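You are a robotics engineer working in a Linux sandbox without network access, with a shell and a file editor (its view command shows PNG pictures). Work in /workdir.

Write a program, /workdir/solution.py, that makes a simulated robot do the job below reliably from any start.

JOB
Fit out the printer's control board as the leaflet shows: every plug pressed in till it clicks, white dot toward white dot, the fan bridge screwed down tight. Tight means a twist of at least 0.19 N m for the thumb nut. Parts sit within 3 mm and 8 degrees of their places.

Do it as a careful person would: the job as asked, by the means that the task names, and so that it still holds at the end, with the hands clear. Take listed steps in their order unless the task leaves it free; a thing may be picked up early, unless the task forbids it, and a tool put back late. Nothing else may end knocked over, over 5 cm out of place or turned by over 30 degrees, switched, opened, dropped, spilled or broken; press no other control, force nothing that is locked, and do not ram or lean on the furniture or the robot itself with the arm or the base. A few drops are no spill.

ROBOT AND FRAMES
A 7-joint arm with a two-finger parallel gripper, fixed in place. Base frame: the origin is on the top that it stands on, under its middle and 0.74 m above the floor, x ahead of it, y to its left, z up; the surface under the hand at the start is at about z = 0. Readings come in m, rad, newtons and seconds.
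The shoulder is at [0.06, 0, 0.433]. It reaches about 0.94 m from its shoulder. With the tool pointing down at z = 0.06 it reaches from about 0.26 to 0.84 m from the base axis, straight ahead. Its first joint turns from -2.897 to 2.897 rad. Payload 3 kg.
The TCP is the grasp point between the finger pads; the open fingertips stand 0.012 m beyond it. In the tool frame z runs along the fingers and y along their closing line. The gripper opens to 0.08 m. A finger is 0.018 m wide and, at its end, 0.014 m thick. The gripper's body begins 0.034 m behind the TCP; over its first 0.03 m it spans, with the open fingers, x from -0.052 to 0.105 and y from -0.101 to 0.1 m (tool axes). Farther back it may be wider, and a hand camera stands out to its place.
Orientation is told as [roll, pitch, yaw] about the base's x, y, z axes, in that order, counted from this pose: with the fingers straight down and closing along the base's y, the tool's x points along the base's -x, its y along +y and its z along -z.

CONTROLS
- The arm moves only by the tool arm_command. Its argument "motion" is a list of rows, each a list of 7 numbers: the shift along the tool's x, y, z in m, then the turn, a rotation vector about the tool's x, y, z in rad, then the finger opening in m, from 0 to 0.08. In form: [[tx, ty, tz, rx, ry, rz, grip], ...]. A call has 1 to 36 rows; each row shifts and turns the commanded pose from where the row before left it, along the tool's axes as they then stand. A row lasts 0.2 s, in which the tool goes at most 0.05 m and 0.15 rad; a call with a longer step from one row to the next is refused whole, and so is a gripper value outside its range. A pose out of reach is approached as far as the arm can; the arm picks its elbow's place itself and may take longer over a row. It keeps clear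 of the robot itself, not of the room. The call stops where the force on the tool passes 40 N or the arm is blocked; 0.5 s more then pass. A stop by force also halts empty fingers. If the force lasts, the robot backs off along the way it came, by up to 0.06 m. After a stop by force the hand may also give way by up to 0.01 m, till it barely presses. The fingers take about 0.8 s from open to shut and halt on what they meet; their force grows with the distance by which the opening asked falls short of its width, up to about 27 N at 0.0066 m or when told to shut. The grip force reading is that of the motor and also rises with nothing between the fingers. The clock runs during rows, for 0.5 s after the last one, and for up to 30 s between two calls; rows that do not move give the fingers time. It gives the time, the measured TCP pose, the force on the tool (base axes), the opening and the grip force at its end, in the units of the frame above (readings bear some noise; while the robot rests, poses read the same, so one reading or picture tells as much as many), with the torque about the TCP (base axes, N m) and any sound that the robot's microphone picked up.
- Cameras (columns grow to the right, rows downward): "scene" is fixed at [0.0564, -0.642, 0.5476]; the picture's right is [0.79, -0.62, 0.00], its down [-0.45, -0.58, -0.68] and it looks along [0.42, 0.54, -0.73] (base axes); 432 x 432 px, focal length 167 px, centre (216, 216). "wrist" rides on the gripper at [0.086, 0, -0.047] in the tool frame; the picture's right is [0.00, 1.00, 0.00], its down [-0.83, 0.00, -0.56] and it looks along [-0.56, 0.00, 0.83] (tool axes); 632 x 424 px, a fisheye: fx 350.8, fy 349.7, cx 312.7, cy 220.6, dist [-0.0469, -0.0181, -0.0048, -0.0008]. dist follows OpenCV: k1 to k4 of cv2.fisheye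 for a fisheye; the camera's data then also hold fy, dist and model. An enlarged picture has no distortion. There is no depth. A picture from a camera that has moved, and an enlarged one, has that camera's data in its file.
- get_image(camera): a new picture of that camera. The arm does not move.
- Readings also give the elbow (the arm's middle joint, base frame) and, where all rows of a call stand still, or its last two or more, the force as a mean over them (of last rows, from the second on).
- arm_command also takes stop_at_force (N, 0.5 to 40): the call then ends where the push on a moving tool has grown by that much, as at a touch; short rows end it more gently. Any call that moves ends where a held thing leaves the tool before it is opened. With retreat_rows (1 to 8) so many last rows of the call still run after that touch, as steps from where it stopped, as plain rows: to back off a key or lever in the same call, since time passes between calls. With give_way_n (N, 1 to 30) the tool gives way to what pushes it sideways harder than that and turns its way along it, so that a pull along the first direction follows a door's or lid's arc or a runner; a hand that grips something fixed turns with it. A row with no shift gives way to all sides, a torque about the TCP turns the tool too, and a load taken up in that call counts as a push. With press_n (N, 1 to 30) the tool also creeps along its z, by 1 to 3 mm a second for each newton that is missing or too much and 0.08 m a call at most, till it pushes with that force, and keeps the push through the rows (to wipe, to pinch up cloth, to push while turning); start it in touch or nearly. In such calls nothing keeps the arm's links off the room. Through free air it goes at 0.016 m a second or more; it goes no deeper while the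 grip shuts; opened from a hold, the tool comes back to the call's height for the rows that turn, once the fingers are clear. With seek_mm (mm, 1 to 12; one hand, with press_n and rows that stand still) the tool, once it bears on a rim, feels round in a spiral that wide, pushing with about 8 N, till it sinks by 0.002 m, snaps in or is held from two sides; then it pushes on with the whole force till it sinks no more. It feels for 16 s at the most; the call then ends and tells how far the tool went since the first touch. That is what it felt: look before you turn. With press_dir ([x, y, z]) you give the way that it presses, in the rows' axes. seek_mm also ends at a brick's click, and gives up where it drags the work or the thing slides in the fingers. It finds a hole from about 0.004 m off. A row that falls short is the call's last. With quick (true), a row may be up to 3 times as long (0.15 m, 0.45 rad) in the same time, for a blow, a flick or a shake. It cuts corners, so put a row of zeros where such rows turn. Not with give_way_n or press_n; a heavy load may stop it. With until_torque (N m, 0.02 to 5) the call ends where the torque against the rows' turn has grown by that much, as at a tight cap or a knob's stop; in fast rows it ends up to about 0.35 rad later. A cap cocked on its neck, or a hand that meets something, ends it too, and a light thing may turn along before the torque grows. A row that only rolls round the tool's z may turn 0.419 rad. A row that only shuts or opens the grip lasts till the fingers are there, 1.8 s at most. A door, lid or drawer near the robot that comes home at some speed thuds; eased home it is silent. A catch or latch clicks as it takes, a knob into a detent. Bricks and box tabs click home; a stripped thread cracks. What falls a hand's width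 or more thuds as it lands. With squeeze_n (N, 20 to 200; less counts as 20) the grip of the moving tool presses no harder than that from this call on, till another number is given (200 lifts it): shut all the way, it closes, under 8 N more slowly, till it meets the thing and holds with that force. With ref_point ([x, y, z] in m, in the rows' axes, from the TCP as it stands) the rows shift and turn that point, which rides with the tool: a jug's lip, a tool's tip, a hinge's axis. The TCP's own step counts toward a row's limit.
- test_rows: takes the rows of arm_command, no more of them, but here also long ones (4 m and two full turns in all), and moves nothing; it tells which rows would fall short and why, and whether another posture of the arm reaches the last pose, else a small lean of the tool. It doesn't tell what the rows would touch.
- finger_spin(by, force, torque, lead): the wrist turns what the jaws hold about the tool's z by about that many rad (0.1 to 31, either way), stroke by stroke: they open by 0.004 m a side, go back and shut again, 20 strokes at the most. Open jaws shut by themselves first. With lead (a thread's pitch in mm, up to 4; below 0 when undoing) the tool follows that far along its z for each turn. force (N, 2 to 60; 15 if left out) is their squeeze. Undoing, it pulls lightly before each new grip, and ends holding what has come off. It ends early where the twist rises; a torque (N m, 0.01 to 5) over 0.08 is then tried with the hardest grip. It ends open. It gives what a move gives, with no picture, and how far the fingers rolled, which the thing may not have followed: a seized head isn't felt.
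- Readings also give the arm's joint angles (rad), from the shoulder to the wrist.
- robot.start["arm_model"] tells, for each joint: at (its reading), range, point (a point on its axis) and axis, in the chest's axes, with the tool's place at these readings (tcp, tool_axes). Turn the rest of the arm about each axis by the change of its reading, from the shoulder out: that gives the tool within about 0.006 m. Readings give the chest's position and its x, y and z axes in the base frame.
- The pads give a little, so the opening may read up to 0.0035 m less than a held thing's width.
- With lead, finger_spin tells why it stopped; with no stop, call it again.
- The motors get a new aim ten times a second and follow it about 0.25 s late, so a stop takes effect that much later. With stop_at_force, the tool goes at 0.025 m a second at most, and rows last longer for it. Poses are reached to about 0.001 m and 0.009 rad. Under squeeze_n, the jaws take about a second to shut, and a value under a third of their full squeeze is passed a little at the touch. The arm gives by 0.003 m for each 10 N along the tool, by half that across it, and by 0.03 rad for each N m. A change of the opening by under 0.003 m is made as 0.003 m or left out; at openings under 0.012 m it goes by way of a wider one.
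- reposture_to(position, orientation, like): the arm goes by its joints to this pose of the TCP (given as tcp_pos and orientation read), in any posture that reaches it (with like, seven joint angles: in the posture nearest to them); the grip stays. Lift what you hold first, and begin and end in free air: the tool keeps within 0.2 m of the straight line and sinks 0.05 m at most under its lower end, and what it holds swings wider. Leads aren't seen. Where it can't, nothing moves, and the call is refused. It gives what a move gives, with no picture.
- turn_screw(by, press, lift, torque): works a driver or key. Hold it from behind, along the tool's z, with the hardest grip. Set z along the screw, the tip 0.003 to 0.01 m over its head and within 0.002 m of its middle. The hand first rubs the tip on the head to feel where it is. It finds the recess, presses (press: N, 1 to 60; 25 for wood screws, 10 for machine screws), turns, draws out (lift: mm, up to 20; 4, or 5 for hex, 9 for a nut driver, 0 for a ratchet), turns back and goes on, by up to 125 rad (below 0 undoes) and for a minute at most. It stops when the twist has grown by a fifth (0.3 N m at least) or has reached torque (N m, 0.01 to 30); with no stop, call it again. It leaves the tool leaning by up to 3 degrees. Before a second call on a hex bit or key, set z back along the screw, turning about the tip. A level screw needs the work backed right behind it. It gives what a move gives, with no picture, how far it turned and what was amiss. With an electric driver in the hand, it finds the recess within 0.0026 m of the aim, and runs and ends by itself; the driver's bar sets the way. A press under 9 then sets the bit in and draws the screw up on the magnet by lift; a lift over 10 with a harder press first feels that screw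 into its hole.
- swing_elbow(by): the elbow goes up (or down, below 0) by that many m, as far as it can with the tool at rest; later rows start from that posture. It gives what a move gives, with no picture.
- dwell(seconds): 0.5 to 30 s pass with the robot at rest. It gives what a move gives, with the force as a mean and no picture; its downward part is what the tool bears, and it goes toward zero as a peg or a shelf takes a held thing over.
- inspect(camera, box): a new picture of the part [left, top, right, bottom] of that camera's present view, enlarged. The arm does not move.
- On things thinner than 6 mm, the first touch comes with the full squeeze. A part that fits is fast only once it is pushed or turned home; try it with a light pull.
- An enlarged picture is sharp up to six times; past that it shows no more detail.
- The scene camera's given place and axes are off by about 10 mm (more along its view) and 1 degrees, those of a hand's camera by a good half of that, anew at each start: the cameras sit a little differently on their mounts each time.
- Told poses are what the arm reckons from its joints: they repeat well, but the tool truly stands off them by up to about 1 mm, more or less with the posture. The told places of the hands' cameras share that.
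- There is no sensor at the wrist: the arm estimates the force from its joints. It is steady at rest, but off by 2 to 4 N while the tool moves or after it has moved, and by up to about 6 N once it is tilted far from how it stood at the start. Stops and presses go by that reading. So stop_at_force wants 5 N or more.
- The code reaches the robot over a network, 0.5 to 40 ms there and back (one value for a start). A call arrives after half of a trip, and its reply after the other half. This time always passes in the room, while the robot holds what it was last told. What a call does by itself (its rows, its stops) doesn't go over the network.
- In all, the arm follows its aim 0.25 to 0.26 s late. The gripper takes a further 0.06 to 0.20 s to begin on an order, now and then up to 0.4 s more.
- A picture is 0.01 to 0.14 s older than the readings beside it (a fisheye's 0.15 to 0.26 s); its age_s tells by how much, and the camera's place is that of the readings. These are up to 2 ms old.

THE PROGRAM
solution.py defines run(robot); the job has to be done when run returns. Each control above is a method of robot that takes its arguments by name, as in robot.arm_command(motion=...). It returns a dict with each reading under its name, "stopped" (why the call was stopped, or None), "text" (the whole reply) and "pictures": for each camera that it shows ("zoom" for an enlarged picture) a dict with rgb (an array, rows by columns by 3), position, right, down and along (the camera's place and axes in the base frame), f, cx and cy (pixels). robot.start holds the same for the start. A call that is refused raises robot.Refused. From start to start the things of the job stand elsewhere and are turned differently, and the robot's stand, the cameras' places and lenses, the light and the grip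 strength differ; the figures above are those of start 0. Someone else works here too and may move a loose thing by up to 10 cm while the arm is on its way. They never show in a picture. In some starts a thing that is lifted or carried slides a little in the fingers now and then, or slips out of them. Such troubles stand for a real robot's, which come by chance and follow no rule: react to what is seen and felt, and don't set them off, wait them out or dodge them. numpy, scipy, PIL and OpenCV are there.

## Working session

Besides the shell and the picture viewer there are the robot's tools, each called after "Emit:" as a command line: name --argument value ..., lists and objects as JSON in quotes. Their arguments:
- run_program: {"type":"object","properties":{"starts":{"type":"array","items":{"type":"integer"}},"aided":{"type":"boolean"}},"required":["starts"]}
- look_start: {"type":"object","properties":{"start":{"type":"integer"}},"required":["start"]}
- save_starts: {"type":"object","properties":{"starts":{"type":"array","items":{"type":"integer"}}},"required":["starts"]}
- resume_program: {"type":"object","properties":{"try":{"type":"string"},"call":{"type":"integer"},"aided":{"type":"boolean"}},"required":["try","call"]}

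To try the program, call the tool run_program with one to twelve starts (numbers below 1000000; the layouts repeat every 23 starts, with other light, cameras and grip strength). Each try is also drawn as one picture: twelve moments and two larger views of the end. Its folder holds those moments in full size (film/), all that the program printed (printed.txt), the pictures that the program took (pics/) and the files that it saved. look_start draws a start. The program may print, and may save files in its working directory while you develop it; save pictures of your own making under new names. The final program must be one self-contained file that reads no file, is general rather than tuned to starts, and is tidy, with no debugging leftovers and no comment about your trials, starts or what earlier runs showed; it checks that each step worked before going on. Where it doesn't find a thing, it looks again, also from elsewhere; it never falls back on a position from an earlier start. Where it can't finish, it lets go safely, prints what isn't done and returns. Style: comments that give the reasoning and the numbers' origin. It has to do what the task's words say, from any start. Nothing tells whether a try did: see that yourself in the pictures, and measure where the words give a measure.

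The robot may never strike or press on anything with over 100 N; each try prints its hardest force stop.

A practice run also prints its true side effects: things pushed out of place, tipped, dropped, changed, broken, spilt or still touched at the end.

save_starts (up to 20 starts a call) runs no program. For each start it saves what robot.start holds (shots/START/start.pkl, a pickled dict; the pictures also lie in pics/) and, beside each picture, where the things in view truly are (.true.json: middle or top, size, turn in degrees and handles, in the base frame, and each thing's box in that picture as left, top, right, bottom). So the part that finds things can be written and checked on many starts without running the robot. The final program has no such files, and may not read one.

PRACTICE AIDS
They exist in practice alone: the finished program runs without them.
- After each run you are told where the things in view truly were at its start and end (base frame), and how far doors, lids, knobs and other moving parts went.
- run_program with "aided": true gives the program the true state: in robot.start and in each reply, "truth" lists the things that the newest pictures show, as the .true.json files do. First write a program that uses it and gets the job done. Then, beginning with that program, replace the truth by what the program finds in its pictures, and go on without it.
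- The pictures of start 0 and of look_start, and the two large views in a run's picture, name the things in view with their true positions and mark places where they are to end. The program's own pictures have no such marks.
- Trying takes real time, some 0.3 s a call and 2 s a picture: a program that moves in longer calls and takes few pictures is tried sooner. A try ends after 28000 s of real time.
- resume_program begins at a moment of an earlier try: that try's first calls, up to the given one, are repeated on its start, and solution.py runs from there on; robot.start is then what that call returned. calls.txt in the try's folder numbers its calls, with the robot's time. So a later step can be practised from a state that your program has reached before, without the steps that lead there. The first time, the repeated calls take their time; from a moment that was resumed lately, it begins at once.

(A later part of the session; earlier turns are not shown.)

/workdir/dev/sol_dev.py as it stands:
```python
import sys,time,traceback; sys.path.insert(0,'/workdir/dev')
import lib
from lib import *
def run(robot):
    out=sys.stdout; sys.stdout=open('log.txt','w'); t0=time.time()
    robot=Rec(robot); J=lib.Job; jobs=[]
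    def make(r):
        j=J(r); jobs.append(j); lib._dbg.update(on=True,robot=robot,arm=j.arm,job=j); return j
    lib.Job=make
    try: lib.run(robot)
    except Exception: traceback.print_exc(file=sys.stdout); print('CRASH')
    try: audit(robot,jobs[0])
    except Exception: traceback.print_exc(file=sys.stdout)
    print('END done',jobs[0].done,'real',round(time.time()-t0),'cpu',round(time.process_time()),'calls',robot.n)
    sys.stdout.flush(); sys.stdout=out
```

View /workdir/runs/055_start158/film.png

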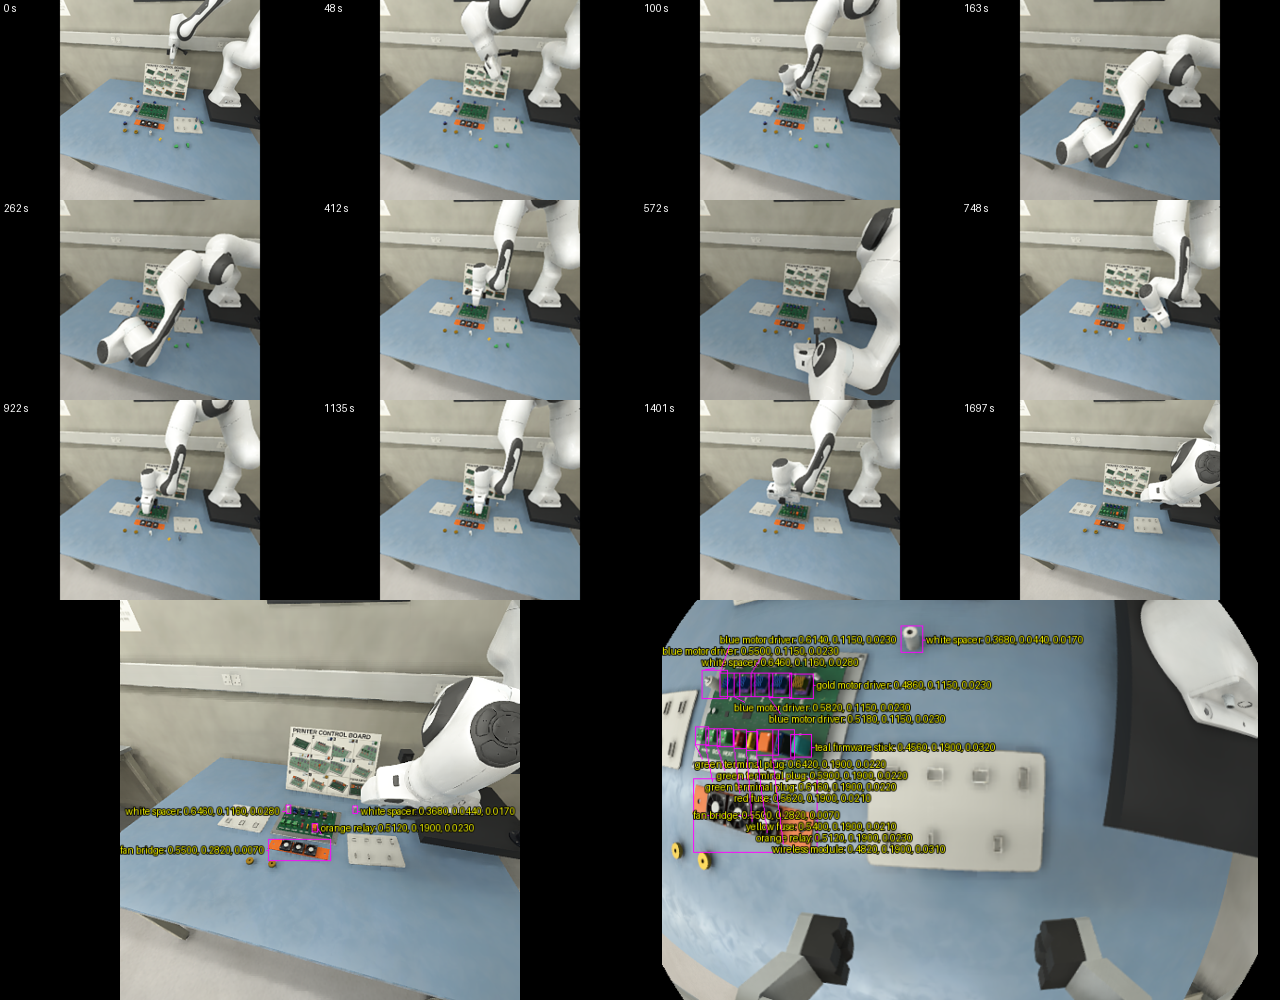

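```bash
cd /workdir && cat dev/build.py && cat dev/t_re.py && cat dev/seq.py && ls runs/055_start158 && ls runs/055_start158/pics | wc -l
```

```text
"""build.py final|dev -> /workdir/solution.py"""
import sys,glob,re,shutil
if sys.argv[1]=='dev': shutil.copy('/workdir/dev/sol_dev.py','/workdir/solution.py'); sys.exit()
if sys.argv[1]=='resume':   # resume RUNDIR CALL NSTEPS
    s=open('/workdir/dev/sol_dev.py').read().replace("job=j); return j",f'''job=j)
        restore(j,{sys.argv[2]!r},{sys.argv[3]}); lib.STEPS_ALL=lib.STEPS
        def work():
            for step in STEPS[j.done:j.done+{sys.argv[4]}]:
                j.do_step(*step); j.done+=1; DEBUG('DONE',kind=step[0],t=j.arm.reading['t'])
        j.work=work; return j''').replace("robot=Rec(robot);",f"l=pickle.load(open('/workdir/runs/{sys.argv[2]}/rec.pkl','rb')); robot=Rec(robot); robot.start={{**robot.start,'pictures':{{k:P_(l,k) for k in l[2]['pictures']}}}};")
    open('/workdir/solution.py','w').write(s); sys.exit()
parts=[open(f).read().strip('\n') for f in sorted(glob.glob('/workdir/src/p*.py'))]
s='\n\n\n'.join(parts)+'\n'
s=''.join(l for l in s.splitlines(True) if not l.lstrip().startswith('DEBUG(') and not l.rstrip().endswith('# DEBUG'))
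assert 'DEBUG' not in s; compile(s,'solution.py','exec')
open(sys.argv[2] if len(sys.argv)>2 else '/workdir/solution.py','w').write(s); print(s.count('\n'),'lines')
"""t_re.py RUN n,n,n colour : re-run identify on saved close-ups"""
from lib import *
run=sys.argv[1]; states=sorted(int(os.path.basename(f)[:-4]) for f in glob.glob(f'/workdir/runs/{run}/state/*'))
for n in sys.argv[2].split(','):
    D=dbg(f'/workdir/runs/{run}/dbg/{int(n):03d}.pkl'); j=offline(run,max([s for s in states if s<=D['call']] or states[:1])); b=j.bench; v=b.annotated(D['view'])
    p=v.on_level(v.size/2,12); p=v.on_level(v.size/2,9+b.floor_at(p)); t=time.time()
    r,T,k=b.identify({sys.argv[3]},v,p); print(n,p.round(),np.round(D['kw']['ratings'],2),'->',round(r,2),k.name,None if T is None else (apply(T,k.shape.middle).round().tolist(),T[2,:3].round(2).tolist()),round(time.time()-t,1))
"""seq.py RUNDIR a b : call letters; seq.py RUNDIR p CALL... : montage of the pictures of those calls -> pics/a.jpg"""
import sys,glob,os,cv2,numpy as np,json
d='/workdir/runs/'+sys.argv[1]
calls=[l.split() for l in open(d+'/calls.txt') if l[0].isdigit()]
fs=sorted(glob.glob(d+'/pics/*.png'),key=lambda f:int(os.path.basename(f).split('_')[0])); fs=[f for f in fs if not os.path.basename(f).startswith('000')]
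m=dict(zip([int(c[0]) for c in calls if c[-1] in('inspect','get_image')],fs))
if sys.argv[2]=='p':
    T=[]
    for c in map(int,sys.argv[3:]):
        i=cv2.imread(m[c]); k=280/max(i.shape[:2]); i=cv2.resize(i,None,fx=k,fy=k,interpolation=cv2.INTER_AREA); i=np.pad(i,((0,280-i.shape[0]),(0,280-i.shape[1]),(0,0))); cv2.putText(i,str(c),(2,14),0,.5,(0,255,255),1); T.append(i)
    while len(T)%4: T.append(T[0]*0)
    cv2.imwrite('/workdir/pics/a.jpg',np.vstack([np.hstack(T[i:i+4]) for i in range(0,len(T),4)]))
else:
    a,b=map(int,sys.argv[2:4]); L={'arm_command':'a','reposture_to':'r'}
    print(''.join(L.get(c[-1]) or f" {'i' if c[-1]=='inspect' else 'G'}{c[0]} " for c in calls if a<=int(c[0])<=b))
calls.txt
film
film.png
pics
printed.txt
solution.py
1308
```

```bash
cd /workdir && cat src/p6*.py && sed -n 1,140p src/p5*.py
```

```text
# ----------------------------------------------------------------------------------------------
# Colours, and finding a part's pose with no first guess
# ----------------------------------------------------------------------------------------------

# Hue (degrees), its tolerance and the least saturation of the colours, once the picture is
# balanced so that the table has TABLE_COLOUR. The table has the heat sinks' hue, but is paler.
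TABLE_COLOUR = np.array([100.0, 121, 142])
HUES = {"blue": (220, 18, 0.52), "purple": (272, 26, 0.3), "yellow": (47, 15, 0.32),
        "orange": (20, 11, 0.35), "red": (353, 15, 0.22), "green": (128, 22, 0.2),
        "teal": (177, 13, 0.3), "pcb": (138, 32, 0.2)}


def white_balance(rgb):
    """A camera's colour gains, from a wide picture: the table is the bluest large thing in it."""
    pixels = cv2.blur(np.array(rgb, np.float32), (3, 3))[::3, ::3].reshape(-1, 3)
    pixels = pixels[pixels.min(1) > 35]
    blueness = pixels[:, 2] / pixels[:, 0]
    table = np.median(pixels[abs(np.log(blueness / np.percentile(blueness, 90))) < 0.12], axis=0)
    return (TABLE_COLOUR / table * table[1] / TABLE_COLOUR[1]).astype(np.float32)


def colour_masks(rgb):
    """Masks of the named colours in a balanced picture."""
    rgb = rgb.astype(np.float32) + 0.5
    hue, saturation, value = cv2.split(cv2.cvtColor(rgb, cv2.COLOR_RGB2HSV))
    tinted = value * saturation > 11
    masks = {name: (abs((hue - middle + 180) % 360 - 180) < span) & (saturation > least) & tinted
             for name, (middle, span, least) in HUES.items()}
    plain = ~np.any(list(masks.values()), axis=0)
    masks["table"] = plain & (rgb[..., 2] > 1.15 * rgb[..., 0]) & (abs(hue - 208) < 30) & (value > 32)
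    masks["black"] = plain & ~masks["table"] & (value < 95)
    masks["white"] = plain & ~masks["table"] & (value > 65)
    return masks


def place_flat(views, tests, low, high, frame=np.eye(4)):
    """Where a large thing stands: the pose on the table that best passes colour tests.

    A test is (points, colour, weight); x, y and the turn are tried between `low` and `high` in
    `frame`, at random and then ever nearer the best. Gives the pose and its score.
    """
    def score(trials):
        R, total = frame[:3, :3] @ spin_z(np.radians(trials[:, 2])), 0
        for points, colour, weight in tests:
            points = points @ R.transpose(0, 2, 1) + apply(frame, trials * [1, 1, 0])[:, None]
            votes = sum(view.votes(points, colour) for view in views)
            total = total + weight * (votes > 0).mean(1)
        return total

    random = np.random.default_rng(0)
    trials, spread = random.uniform(low, high, (12000, 3)), (np.array(high) - low) / 25
    for _ in range(7):
        best = trials[np.argsort(-score(trials))[:60]]
        trials = np.vstack([best, np.repeat(best, 15, axis=0) + random.normal(size=(900, 3)) * spread])
        spread = spread * 0.6
    return frame @ pose(about(Z, best[0, 2]), best[0] * [1, 1, 0]), score(best[:1])[0]


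def rim(w, d, z, count=7):
    """Points round a w by d rectangle."""
    corners = outline(w, d)
    return stack(*[(corners + share * (np.roll(corners, 1, 0) - corners), z) for share in np.arange(count) / count])


def sight_board(views, near, within):
    tests = [(np.vstack([rim(205, 125, 10, 5), rim(120, 20, 10, 3)]), "pcb", 0.6), (rim(240, 160, 5, 5), "pcb", -0.2),
             (rim(290, 205, 0, 5), "table", 0.2)]
    return place_flat(views, tests, (*(near[:2] - within), 0), (*(near[:2] + within), 180))


def sight_leaflet(views, board):
    def face(half, shares):
        return np.array([share * LEAFLET_RIDGE + x * X for x in half for share in shares])

    inside = np.vstack([face(np.linspace(-200, 200, 13), [0.015, 0.07]),
                        face((-202, -185, 185, 202), (0.15, 0.3, 0.5))])
    outside = np.vstack([face(np.linspace(-200, 200, 13), [0]) - 5 * Y, face((-217, 217), (0.02, 0.08, 0.15, 0.25))])
    tests = [(inside, "white", 0.3), (inside, "table", -0.7), (outside, "table", 0.7)]
    return place_flat(views, tests, (-300, 90, -45), (300, 400, 45), level(board))


def sight_holder(views, board, side):
    inside = np.vstack([rim(180, 120, 6), rim(140, 90, 6, 3)])
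    tests = [(inside, "white", 0.6), (inside, "table", -0.6), (rim(198, 138, 0), "table", 0.4)]
    return place_flat(views, tests, (side * 290 - 110, -160, -40), (side * 290 + 110, 160, 40), level(board))


def sphere(n):
    """n directions spread evenly."""
    z = 1 - (2 * np.arange(n) + 1) / n
    a = np.arange(n) * math.pi * (3 - math.sqrt(5))
    return np.c_[np.sqrt(1 - z * z) * np.cos(a), np.sqrt(1 - z * z) * np.sin(a), z]


@functools.cache
class Gallery:
    """Small colour-label pictures of a shape from all sides, centred on its main colour."""

    SIZE = 40

    def __init__(self, kind):
        self.shape = shape = kind.shape
        main = kind.main
        self.colours = sorted(set(shape.colours) - {"any"}, key=lambda name: (name != main, name))
        self.pitch = 1.2 * norm(shape.high - shape.low) / self.SIZE
        steps = (np.arange(self.SIZE) - (self.SIZE - 1) / 2) * self.pitch
        self.grid = np.stack([*np.meshgrid(steps, steps), np.zeros((self.SIZE,) * 2)], -1).reshape(-1, 3)
        self.sides = [swing(Z, direction) for direction in sphere(260)]
        self.anchors, pictures = [], []
        for R in self.sides:
            anchor = shape.middle
            for _ in range(2):
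                origins = anchor + self.grid @ R.T
                labels = self.labels(origins, np.tile(R[:, 2], (len(origins), 1)))
                centred, anchor = anchor, origins[labels[0]].mean(0) if labels[0].any() else anchor
            self.anchors.append(centred)
            pictures.append(labels.ravel())
        self.pictures = np.array(pictures, np.float32)

    def labels(self, origins, directions):
        names = np.array(self.shape.colours + [""])[self.shape.first_hit(origins, directions)]
        return np.array([names == name for name in self.colours])

    def sampled(self, view, points):
        """The view's colours at these points, like labels(); a half where it may be the bench that shows."""
        pixels = np.clip(view.project(points).round(), 0, view.size - 1).astype(int)
        column, row = pixels.reshape(-1, self.SIZE ** 2, 2).T
        seen = np.stack([view.masks[name][row, column].T for name in self.colours], 1).astype(np.float32)
        if self.colours[0] in view.backdrop:
            seen[:, 0] *= 1 - 0.5 * view.backdrop[self.colours[0]][row, column].T
        return seen

    def guesses(self, view, centre, count):
        """The most different poses that explain the blob of the main colour round `centre`."""
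        frames = [swing(Z, centre - view.eye) @ about(Z, a) for a in range(0, 360, 8)]
        seen = self.sampled(view, centre + np.array([self.grid @ F.T for F in frames]))
        weight = np.where(np.arange(len(self.colours)) == 0, 1, 0.6)[:, None].astype(np.float32)
        scores = self.pictures @ ((seen - np.float32(0.5)) * weight).reshape(len(frames), -1).T
        found = []
        for flat in np.argsort(-scores, axis=None)[:600]:
            i, j = divmod(flat, len(frames))
            R = frames[j] @ self.sides[i].T
            if all(np.trace(R.T @ T[:3, :3]) < 1 + 2 * math.cos(math.radians(22)) for T in found):
                found.append(pose(R, centre - R @ self.anchors[i]))
                if len(found) == count:
                    break
        return found

    def agreement(self, T, view):
        """How well the shape at T explains the view's colours (0..1)."""
        centre = apply(T, self.shape.middle)
        points = centre + self.grid @ swing(Z, centre - view.eye).T
        shown = view.shows(points)
        want = self.labels(apply(inverse(T), points), unit(points - view.eye) @ T[:3, :3]) & shown
        seen = self.sampled(view, points)[0] * shown
        return (want * seen).sum() / max((want.any(0) | (seen[0] == 1)).sum(), 1)


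def mark_seen(kind, T, view):
    """1 if the part's white dot shows where the pose T puts it, -1 if it ought to but doesn't, else 0."""
    if kind.mark is None:
        return 0
    mark = T @ kind.mark
    spot = apply(mark, [0.2 * Z])
    if (unit(view.eye - spot[0]) @ mark[:3, 2] < 0.25 or not view.shows(spot)[0]
            or kind.shape.hides(apply(inverse(T), spot), apply(inverse(T), view.eye))[0]):
        return 0
    points = apply(mark, stack((circle(0.7, sides=12), 0), (circle(2.4, sides=12), 0)))
    palest = cv2.remap(view.smooth, view.project(points)[None].astype(np.float32), None, cv2.INTER_LINEAR)[0].min(1)
    return 1 if np.median(palest[:12]) > 1.25 * np.median(palest[12:]) + 8 else -1


COARSE, FINE = (1.5, 1.2, 1, 0.8, 0.6, 0.5), (0.5, 0.4, 0.3, 0.2, 0.15, 0.15)


def rated_fit(kind, T, view, sigmas, hold=(0.02, 2)):
    """Fit a part, and rate it by its edges, its colours and its dot: about 1.5 for a sure match.

    `hold` are the weights that keep its place and its turn near T's.
    """
    T, edges = fit(kind.shape, T, view, sigmas, (T, np.diag(np.repeat(hold, 3))))
    return edges + Gallery(kind).agreement(T, view) + 0.08 * mark_seen(kind, T, view), T


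def best_first(results):
    return sorted(results, key=lambda result: -result[0])


def right_way_round(kind, rating, T, view):
    """Only small things tell a part's sides apart, so the poses that look alike get a trial of their own."""
    others = [T @ other for other in kind.lookalikes]
    others.sort(key=lambda other: -Gallery(kind).agreement(other, view) - 0.08 * mark_seen(kind, other, view))
    return best_first([(rating, T)] + [rated_fit(kind, other, view, COARSE[1:] + FINE) for other in others[:9]])[0]


def plain_pose(kind, T):
    """Of a round part's equal poses, the one whose x axis is most nearly up; a spacer is never upside down."""
    if kind is SPACER and T[2, 2] < 0:
        T = T @ pose(about(X, 180), kind.height * Z)
    return T @ pose(about(Z, heading(T[2]))) if kind.round else T


def grounded(kind, T, eye, floor):
    """T moved along the line of sight till the part rests at the height `floor`."""
    sight = apply(T, kind.shape.middle) - eye
    return shifted(T, sight * (floor - apply(T, kind.shape.corners)[:, 2].min()) / sight[2])


def recognise(kind, view, point, floor):
    """Rating and pose of the best match of this kind near a point, resting at about the height `floor`."""
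    def by_edges(R, reach):
        return slide(kind.shape, grounded(kind, pose(R, point - R @ kind.shape.middle), view.eye, floor), view, reach)

    # Among other white things, only its edges tell a spacer.
    rests = [np.eye(3)] + [about(Z, a) @ about(X, 90) for a in range(0, 180, 15)]
    guesses = [by_edges(R, 20) for R in rests if kind is SPACER]
    mask = view.masks[kind.main] & ~view.backdrop.get(kind.main, np.False_)
    rows, columns = np.nonzero(mask[::3, ::3])
    sight = unit(point - view.eye)
    rays = view.rays(3 * np.c_[columns, rows])
    spots = view.eye + rays * norm(point - view.eye) / (rays @ sight)[:, None]
    spots = spots[view.shows(spots)]
    for _ in range(3):
        near = norm(spots - point, axis=1) < 1.1 * kind.radius
        if near.sum() < 10:
            break
        point = spots[near].mean(0)
    else:
        likely = Gallery(kind).guesses(view, point, 4 if kind.round else 9)
        guesses += [grounded(kind, T, view.eye, floor) for T in likely]
        guesses += [by_edges(np.eye(3), 10)] if kind.round else []
    if not guesses:
        return -1.0, None
    results = best_first(rated_fit(kind, T, view, COARSE) for T in guesses)
    results = best_first(rated_fit(kind, T, view, FINE) for _, T in results[:3])
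    return right_way_round(kind, *results[0], view)
# ----------------------------------------------------------------------------------------------
# Pictures, and fitting a shape's edges to them
# ----------------------------------------------------------------------------------------------

class View:
    """A picture with its camera. `mount` corrects the told camera pose, `gains` its colours."""

    def __init__(self, picture, mount=np.eye(4), gains=None):
        self.rgb = np.ascontiguousarray(picture["rgb"], np.uint8)
        u, _, vt = np.linalg.svd(np.array([picture[k] for k in ("right", "down", "along")]).T)
        self.told = pose(u @ vt, 1000 * np.array(picture["position"]))
        self.f = np.array([picture["f"], picture.get("fy", picture["f"])])
        self.centre = np.array([picture["cx"], picture["cy"]])
        self.dist = picture.get("dist")
        self.screens = []           # (shape, pose) of things that may hide what is looked for
        self.backdrop = {}          # for a colour, the mask of where the bench itself has it
        self.gains = white_balance(self.rgb) if gains is None else gains
        burnt = cv2.inRange(self.rgb, (0, 0, 0), (244, 244, 244))[..., None] == 0     # gains would tint these
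        self.smooth = cv2.GaussianBlur(np.where(burnt, self.rgb, self.rgb * self.gains), (0, 0), 0.7)
        self.size = np.array(self.rgb.shape[1::-1])
        self.remount(mount)

    def remount(self, mount):
        self.T = self.told @ mount
        self.eye = self.T[:3, 3]

    def _stretch(self, angle):
        return 1 + sum(k * angle ** (2 * i + 2) for i, k in enumerate(self.dist))

    def project(self, points):
        q = (np.asarray(points) - self.eye) @ self.T[:3, :3]
        if self.dist is None:
            return self.centre + self.f * q[..., :2] / np.maximum(q[..., 2:], 1e-3)
        r = norm(q[..., :2], axis=-1, keepdims=True) + 1e-9
        angle = np.arctan2(r, q[..., 2:])
        return self.centre + self.f * q[..., :2] / r * angle * self._stretch(np.minimum(angle, 1.2))

    def rays(self, pixels):
        q = (np.asarray(pixels, float) - self.centre) / self.f
        depth = np.ones_like(q[..., :1])
        if self.dist is not None:
            angle = r = norm(q, axis=-1, keepdims=True) + 1e-9
            for _ in range(12):
                angle = r / self._stretch(np.minimum(angle, 1.2))
            q, depth = q / r * np.sin(angle), np.cos(angle)
        return unit(np.concatenate([q, depth], -1)) @ self.T[:3, :3].T

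    def on_level(self, pixels, z):
        """Where the rays through these pixels meet the level z."""
        rays = self.rays(pixels)
        return self.eye + rays * (z - self.eye[2]) / np.minimum(rays[..., 2:], -1e-3)

    def shows(self, points, border=3):
        """Which points are inside the picture and not behind a screen."""
        u = self.project(points)
        seen = ((u >= border) & (u < self.size - border)).all(-1)
        for shape, T in self.screens:
            back = inverse(T)
            seen[seen] = ~shape.hides(apply(back, points[seen]), apply(back, self.eye))
        return seen

    def shadow(self, shape, T, grown=0):
        """Mask of the pixels that the shape covers, grown by so many pixels."""
        mask = np.zeros(self.size[::-1], np.uint8)
        for span in shape.spans:
            corners = apply(T, shape.corners[span])
            # Points between the corners too, as the fisheye bends straight edges.
            between = [corners + share * (corners[:, None] - corners) for share in (0.15, 0.3, 0.5)]
            points = np.reshape(between, (-1, 3)) if len(corners) <= 8 else corners
            points = points[(points - self.eye) @ self.T[:3, 2] > 5]
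            if len(points) > 2:
                polygon = cv2.convexHull(self.project(points).round().astype(np.int32))
                cv2.fillConvexPoly(mask, polygon, 1)
                cv2.polylines(mask, [polygon], True, 1, 1 + 2 * grown)
        return mask > 0

    def open(self):
        """Mask of the pixels that no screen covers, within the lens's circle."""
        mask = np.ones(self.size[::-1], bool)
        if self.dist is not None:
            rows, columns = np.indices(mask.shape)
            mask = np.hypot(columns - self.centre[0], rows - self.centre[1]) < 0.95 * self.f[0]
        for shape, T in self.screens:
            mask &= ~self.shadow(shape, T, 3)
        return mask

    def masks(self):
        return colour_masks(self.smooth)

    def votes(self, points, colour):
        """For each point: 1 where the picture has that colour, -1 where another, 0 where unseen."""
        pixels = self.project(points).round()
        inside = np.clip(pixels, 0, self.size - 1).astype(int)
        at = inside[..., 1], inside[..., 0]
        return ((pixels == inside).all(-1) & self.open[at]) * (2 * self.masks[colour][at].astype(np.int8) - 1)

    def tensor(self):
        """Colour gradient products (xx, xy, yy), in units of the picture's grain."""
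        # The root lets edges between dark faces count about as much as bright ones.
        image = cv2.GaussianBlur(np.sqrt(self.rgb.astype(np.float32) + 12), (0, 0), 0.9)
        gx, gy = cv2.Sobel(image, cv2.CV_32F, 1, 0), cv2.Sobel(image, cv2.CV_32F, 0, 1)
        add = np.ones((1, 3), np.float32)
        products = cv2.merge([cv2.transform(p, add) for p in (gx * gx, gx * gy, gy * gy)])
        grain = np.percentile(products[::5, ::5, 0] + products[::5, ::5, 2], 40)
        return products / np.float32(grain + 0.03)

    def edges_near(self, pixels, normals, sigma):
        """Along each normal: the offset of the picture's edge nearby, and how sure it is (0..1)."""
        reach = int(2.5 * sigma) + 2
        offsets = np.arange(-reach, reach + 1, dtype=np.float32)
        normals = normals.astype(np.float32)
        grid = pixels[:, None].astype(np.float32) + offsets[:, None] * normals[:, None]
        xx, xy, yy = cv2.split(cv2.remap(self.tensor, grid, None, cv2.INTER_LINEAR))
        nx, ny = normals[:, :1], normals[:, 1:]
        across = np.maximum(nx * nx * xx + 2 * nx * ny * xy + ny * ny * yy, 0)
        # An edge that runs over 25 degrees off the model's counts for nothing.
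        power = np.maximum(across - 4.6 * (xx + yy - across), 0)[:, 1:-1]
        r = np.sqrt(across)
        left, here, right = r[:, :-2], r[:, 1:-1], r[:, 2:]
        peak = (here >= left) & (here > right)
        at = offsets[1:-1] + peak * 0.5 * (right - left) / np.maximum(2 * here - left - right, 1e-6)
        weight = peak * power / (power + 12) * np.exp(-0.5 * (at / sigma) ** 2)
        sharpened = weight * weight
        return (sharpened * at).sum(1) / (sharpened.sum(1) + 1e-9), weight.max(1)


def shown_edges(shape, T, view):
    eye = apply(inverse(T), view.eye)
    index = shape.facing_edges(eye)
    index = index[view.shows(apply(T, shape.points[index]))]
    return index[~shape.hides(shape.points[index], eye)]


def match_edges(shape, T, view, index, sigma):
    """Look for the edge samples `index` within about sigma mm of where the pose T puts them.

    Gives their places, the direction across each edge as the camera sees it, how far along that
```

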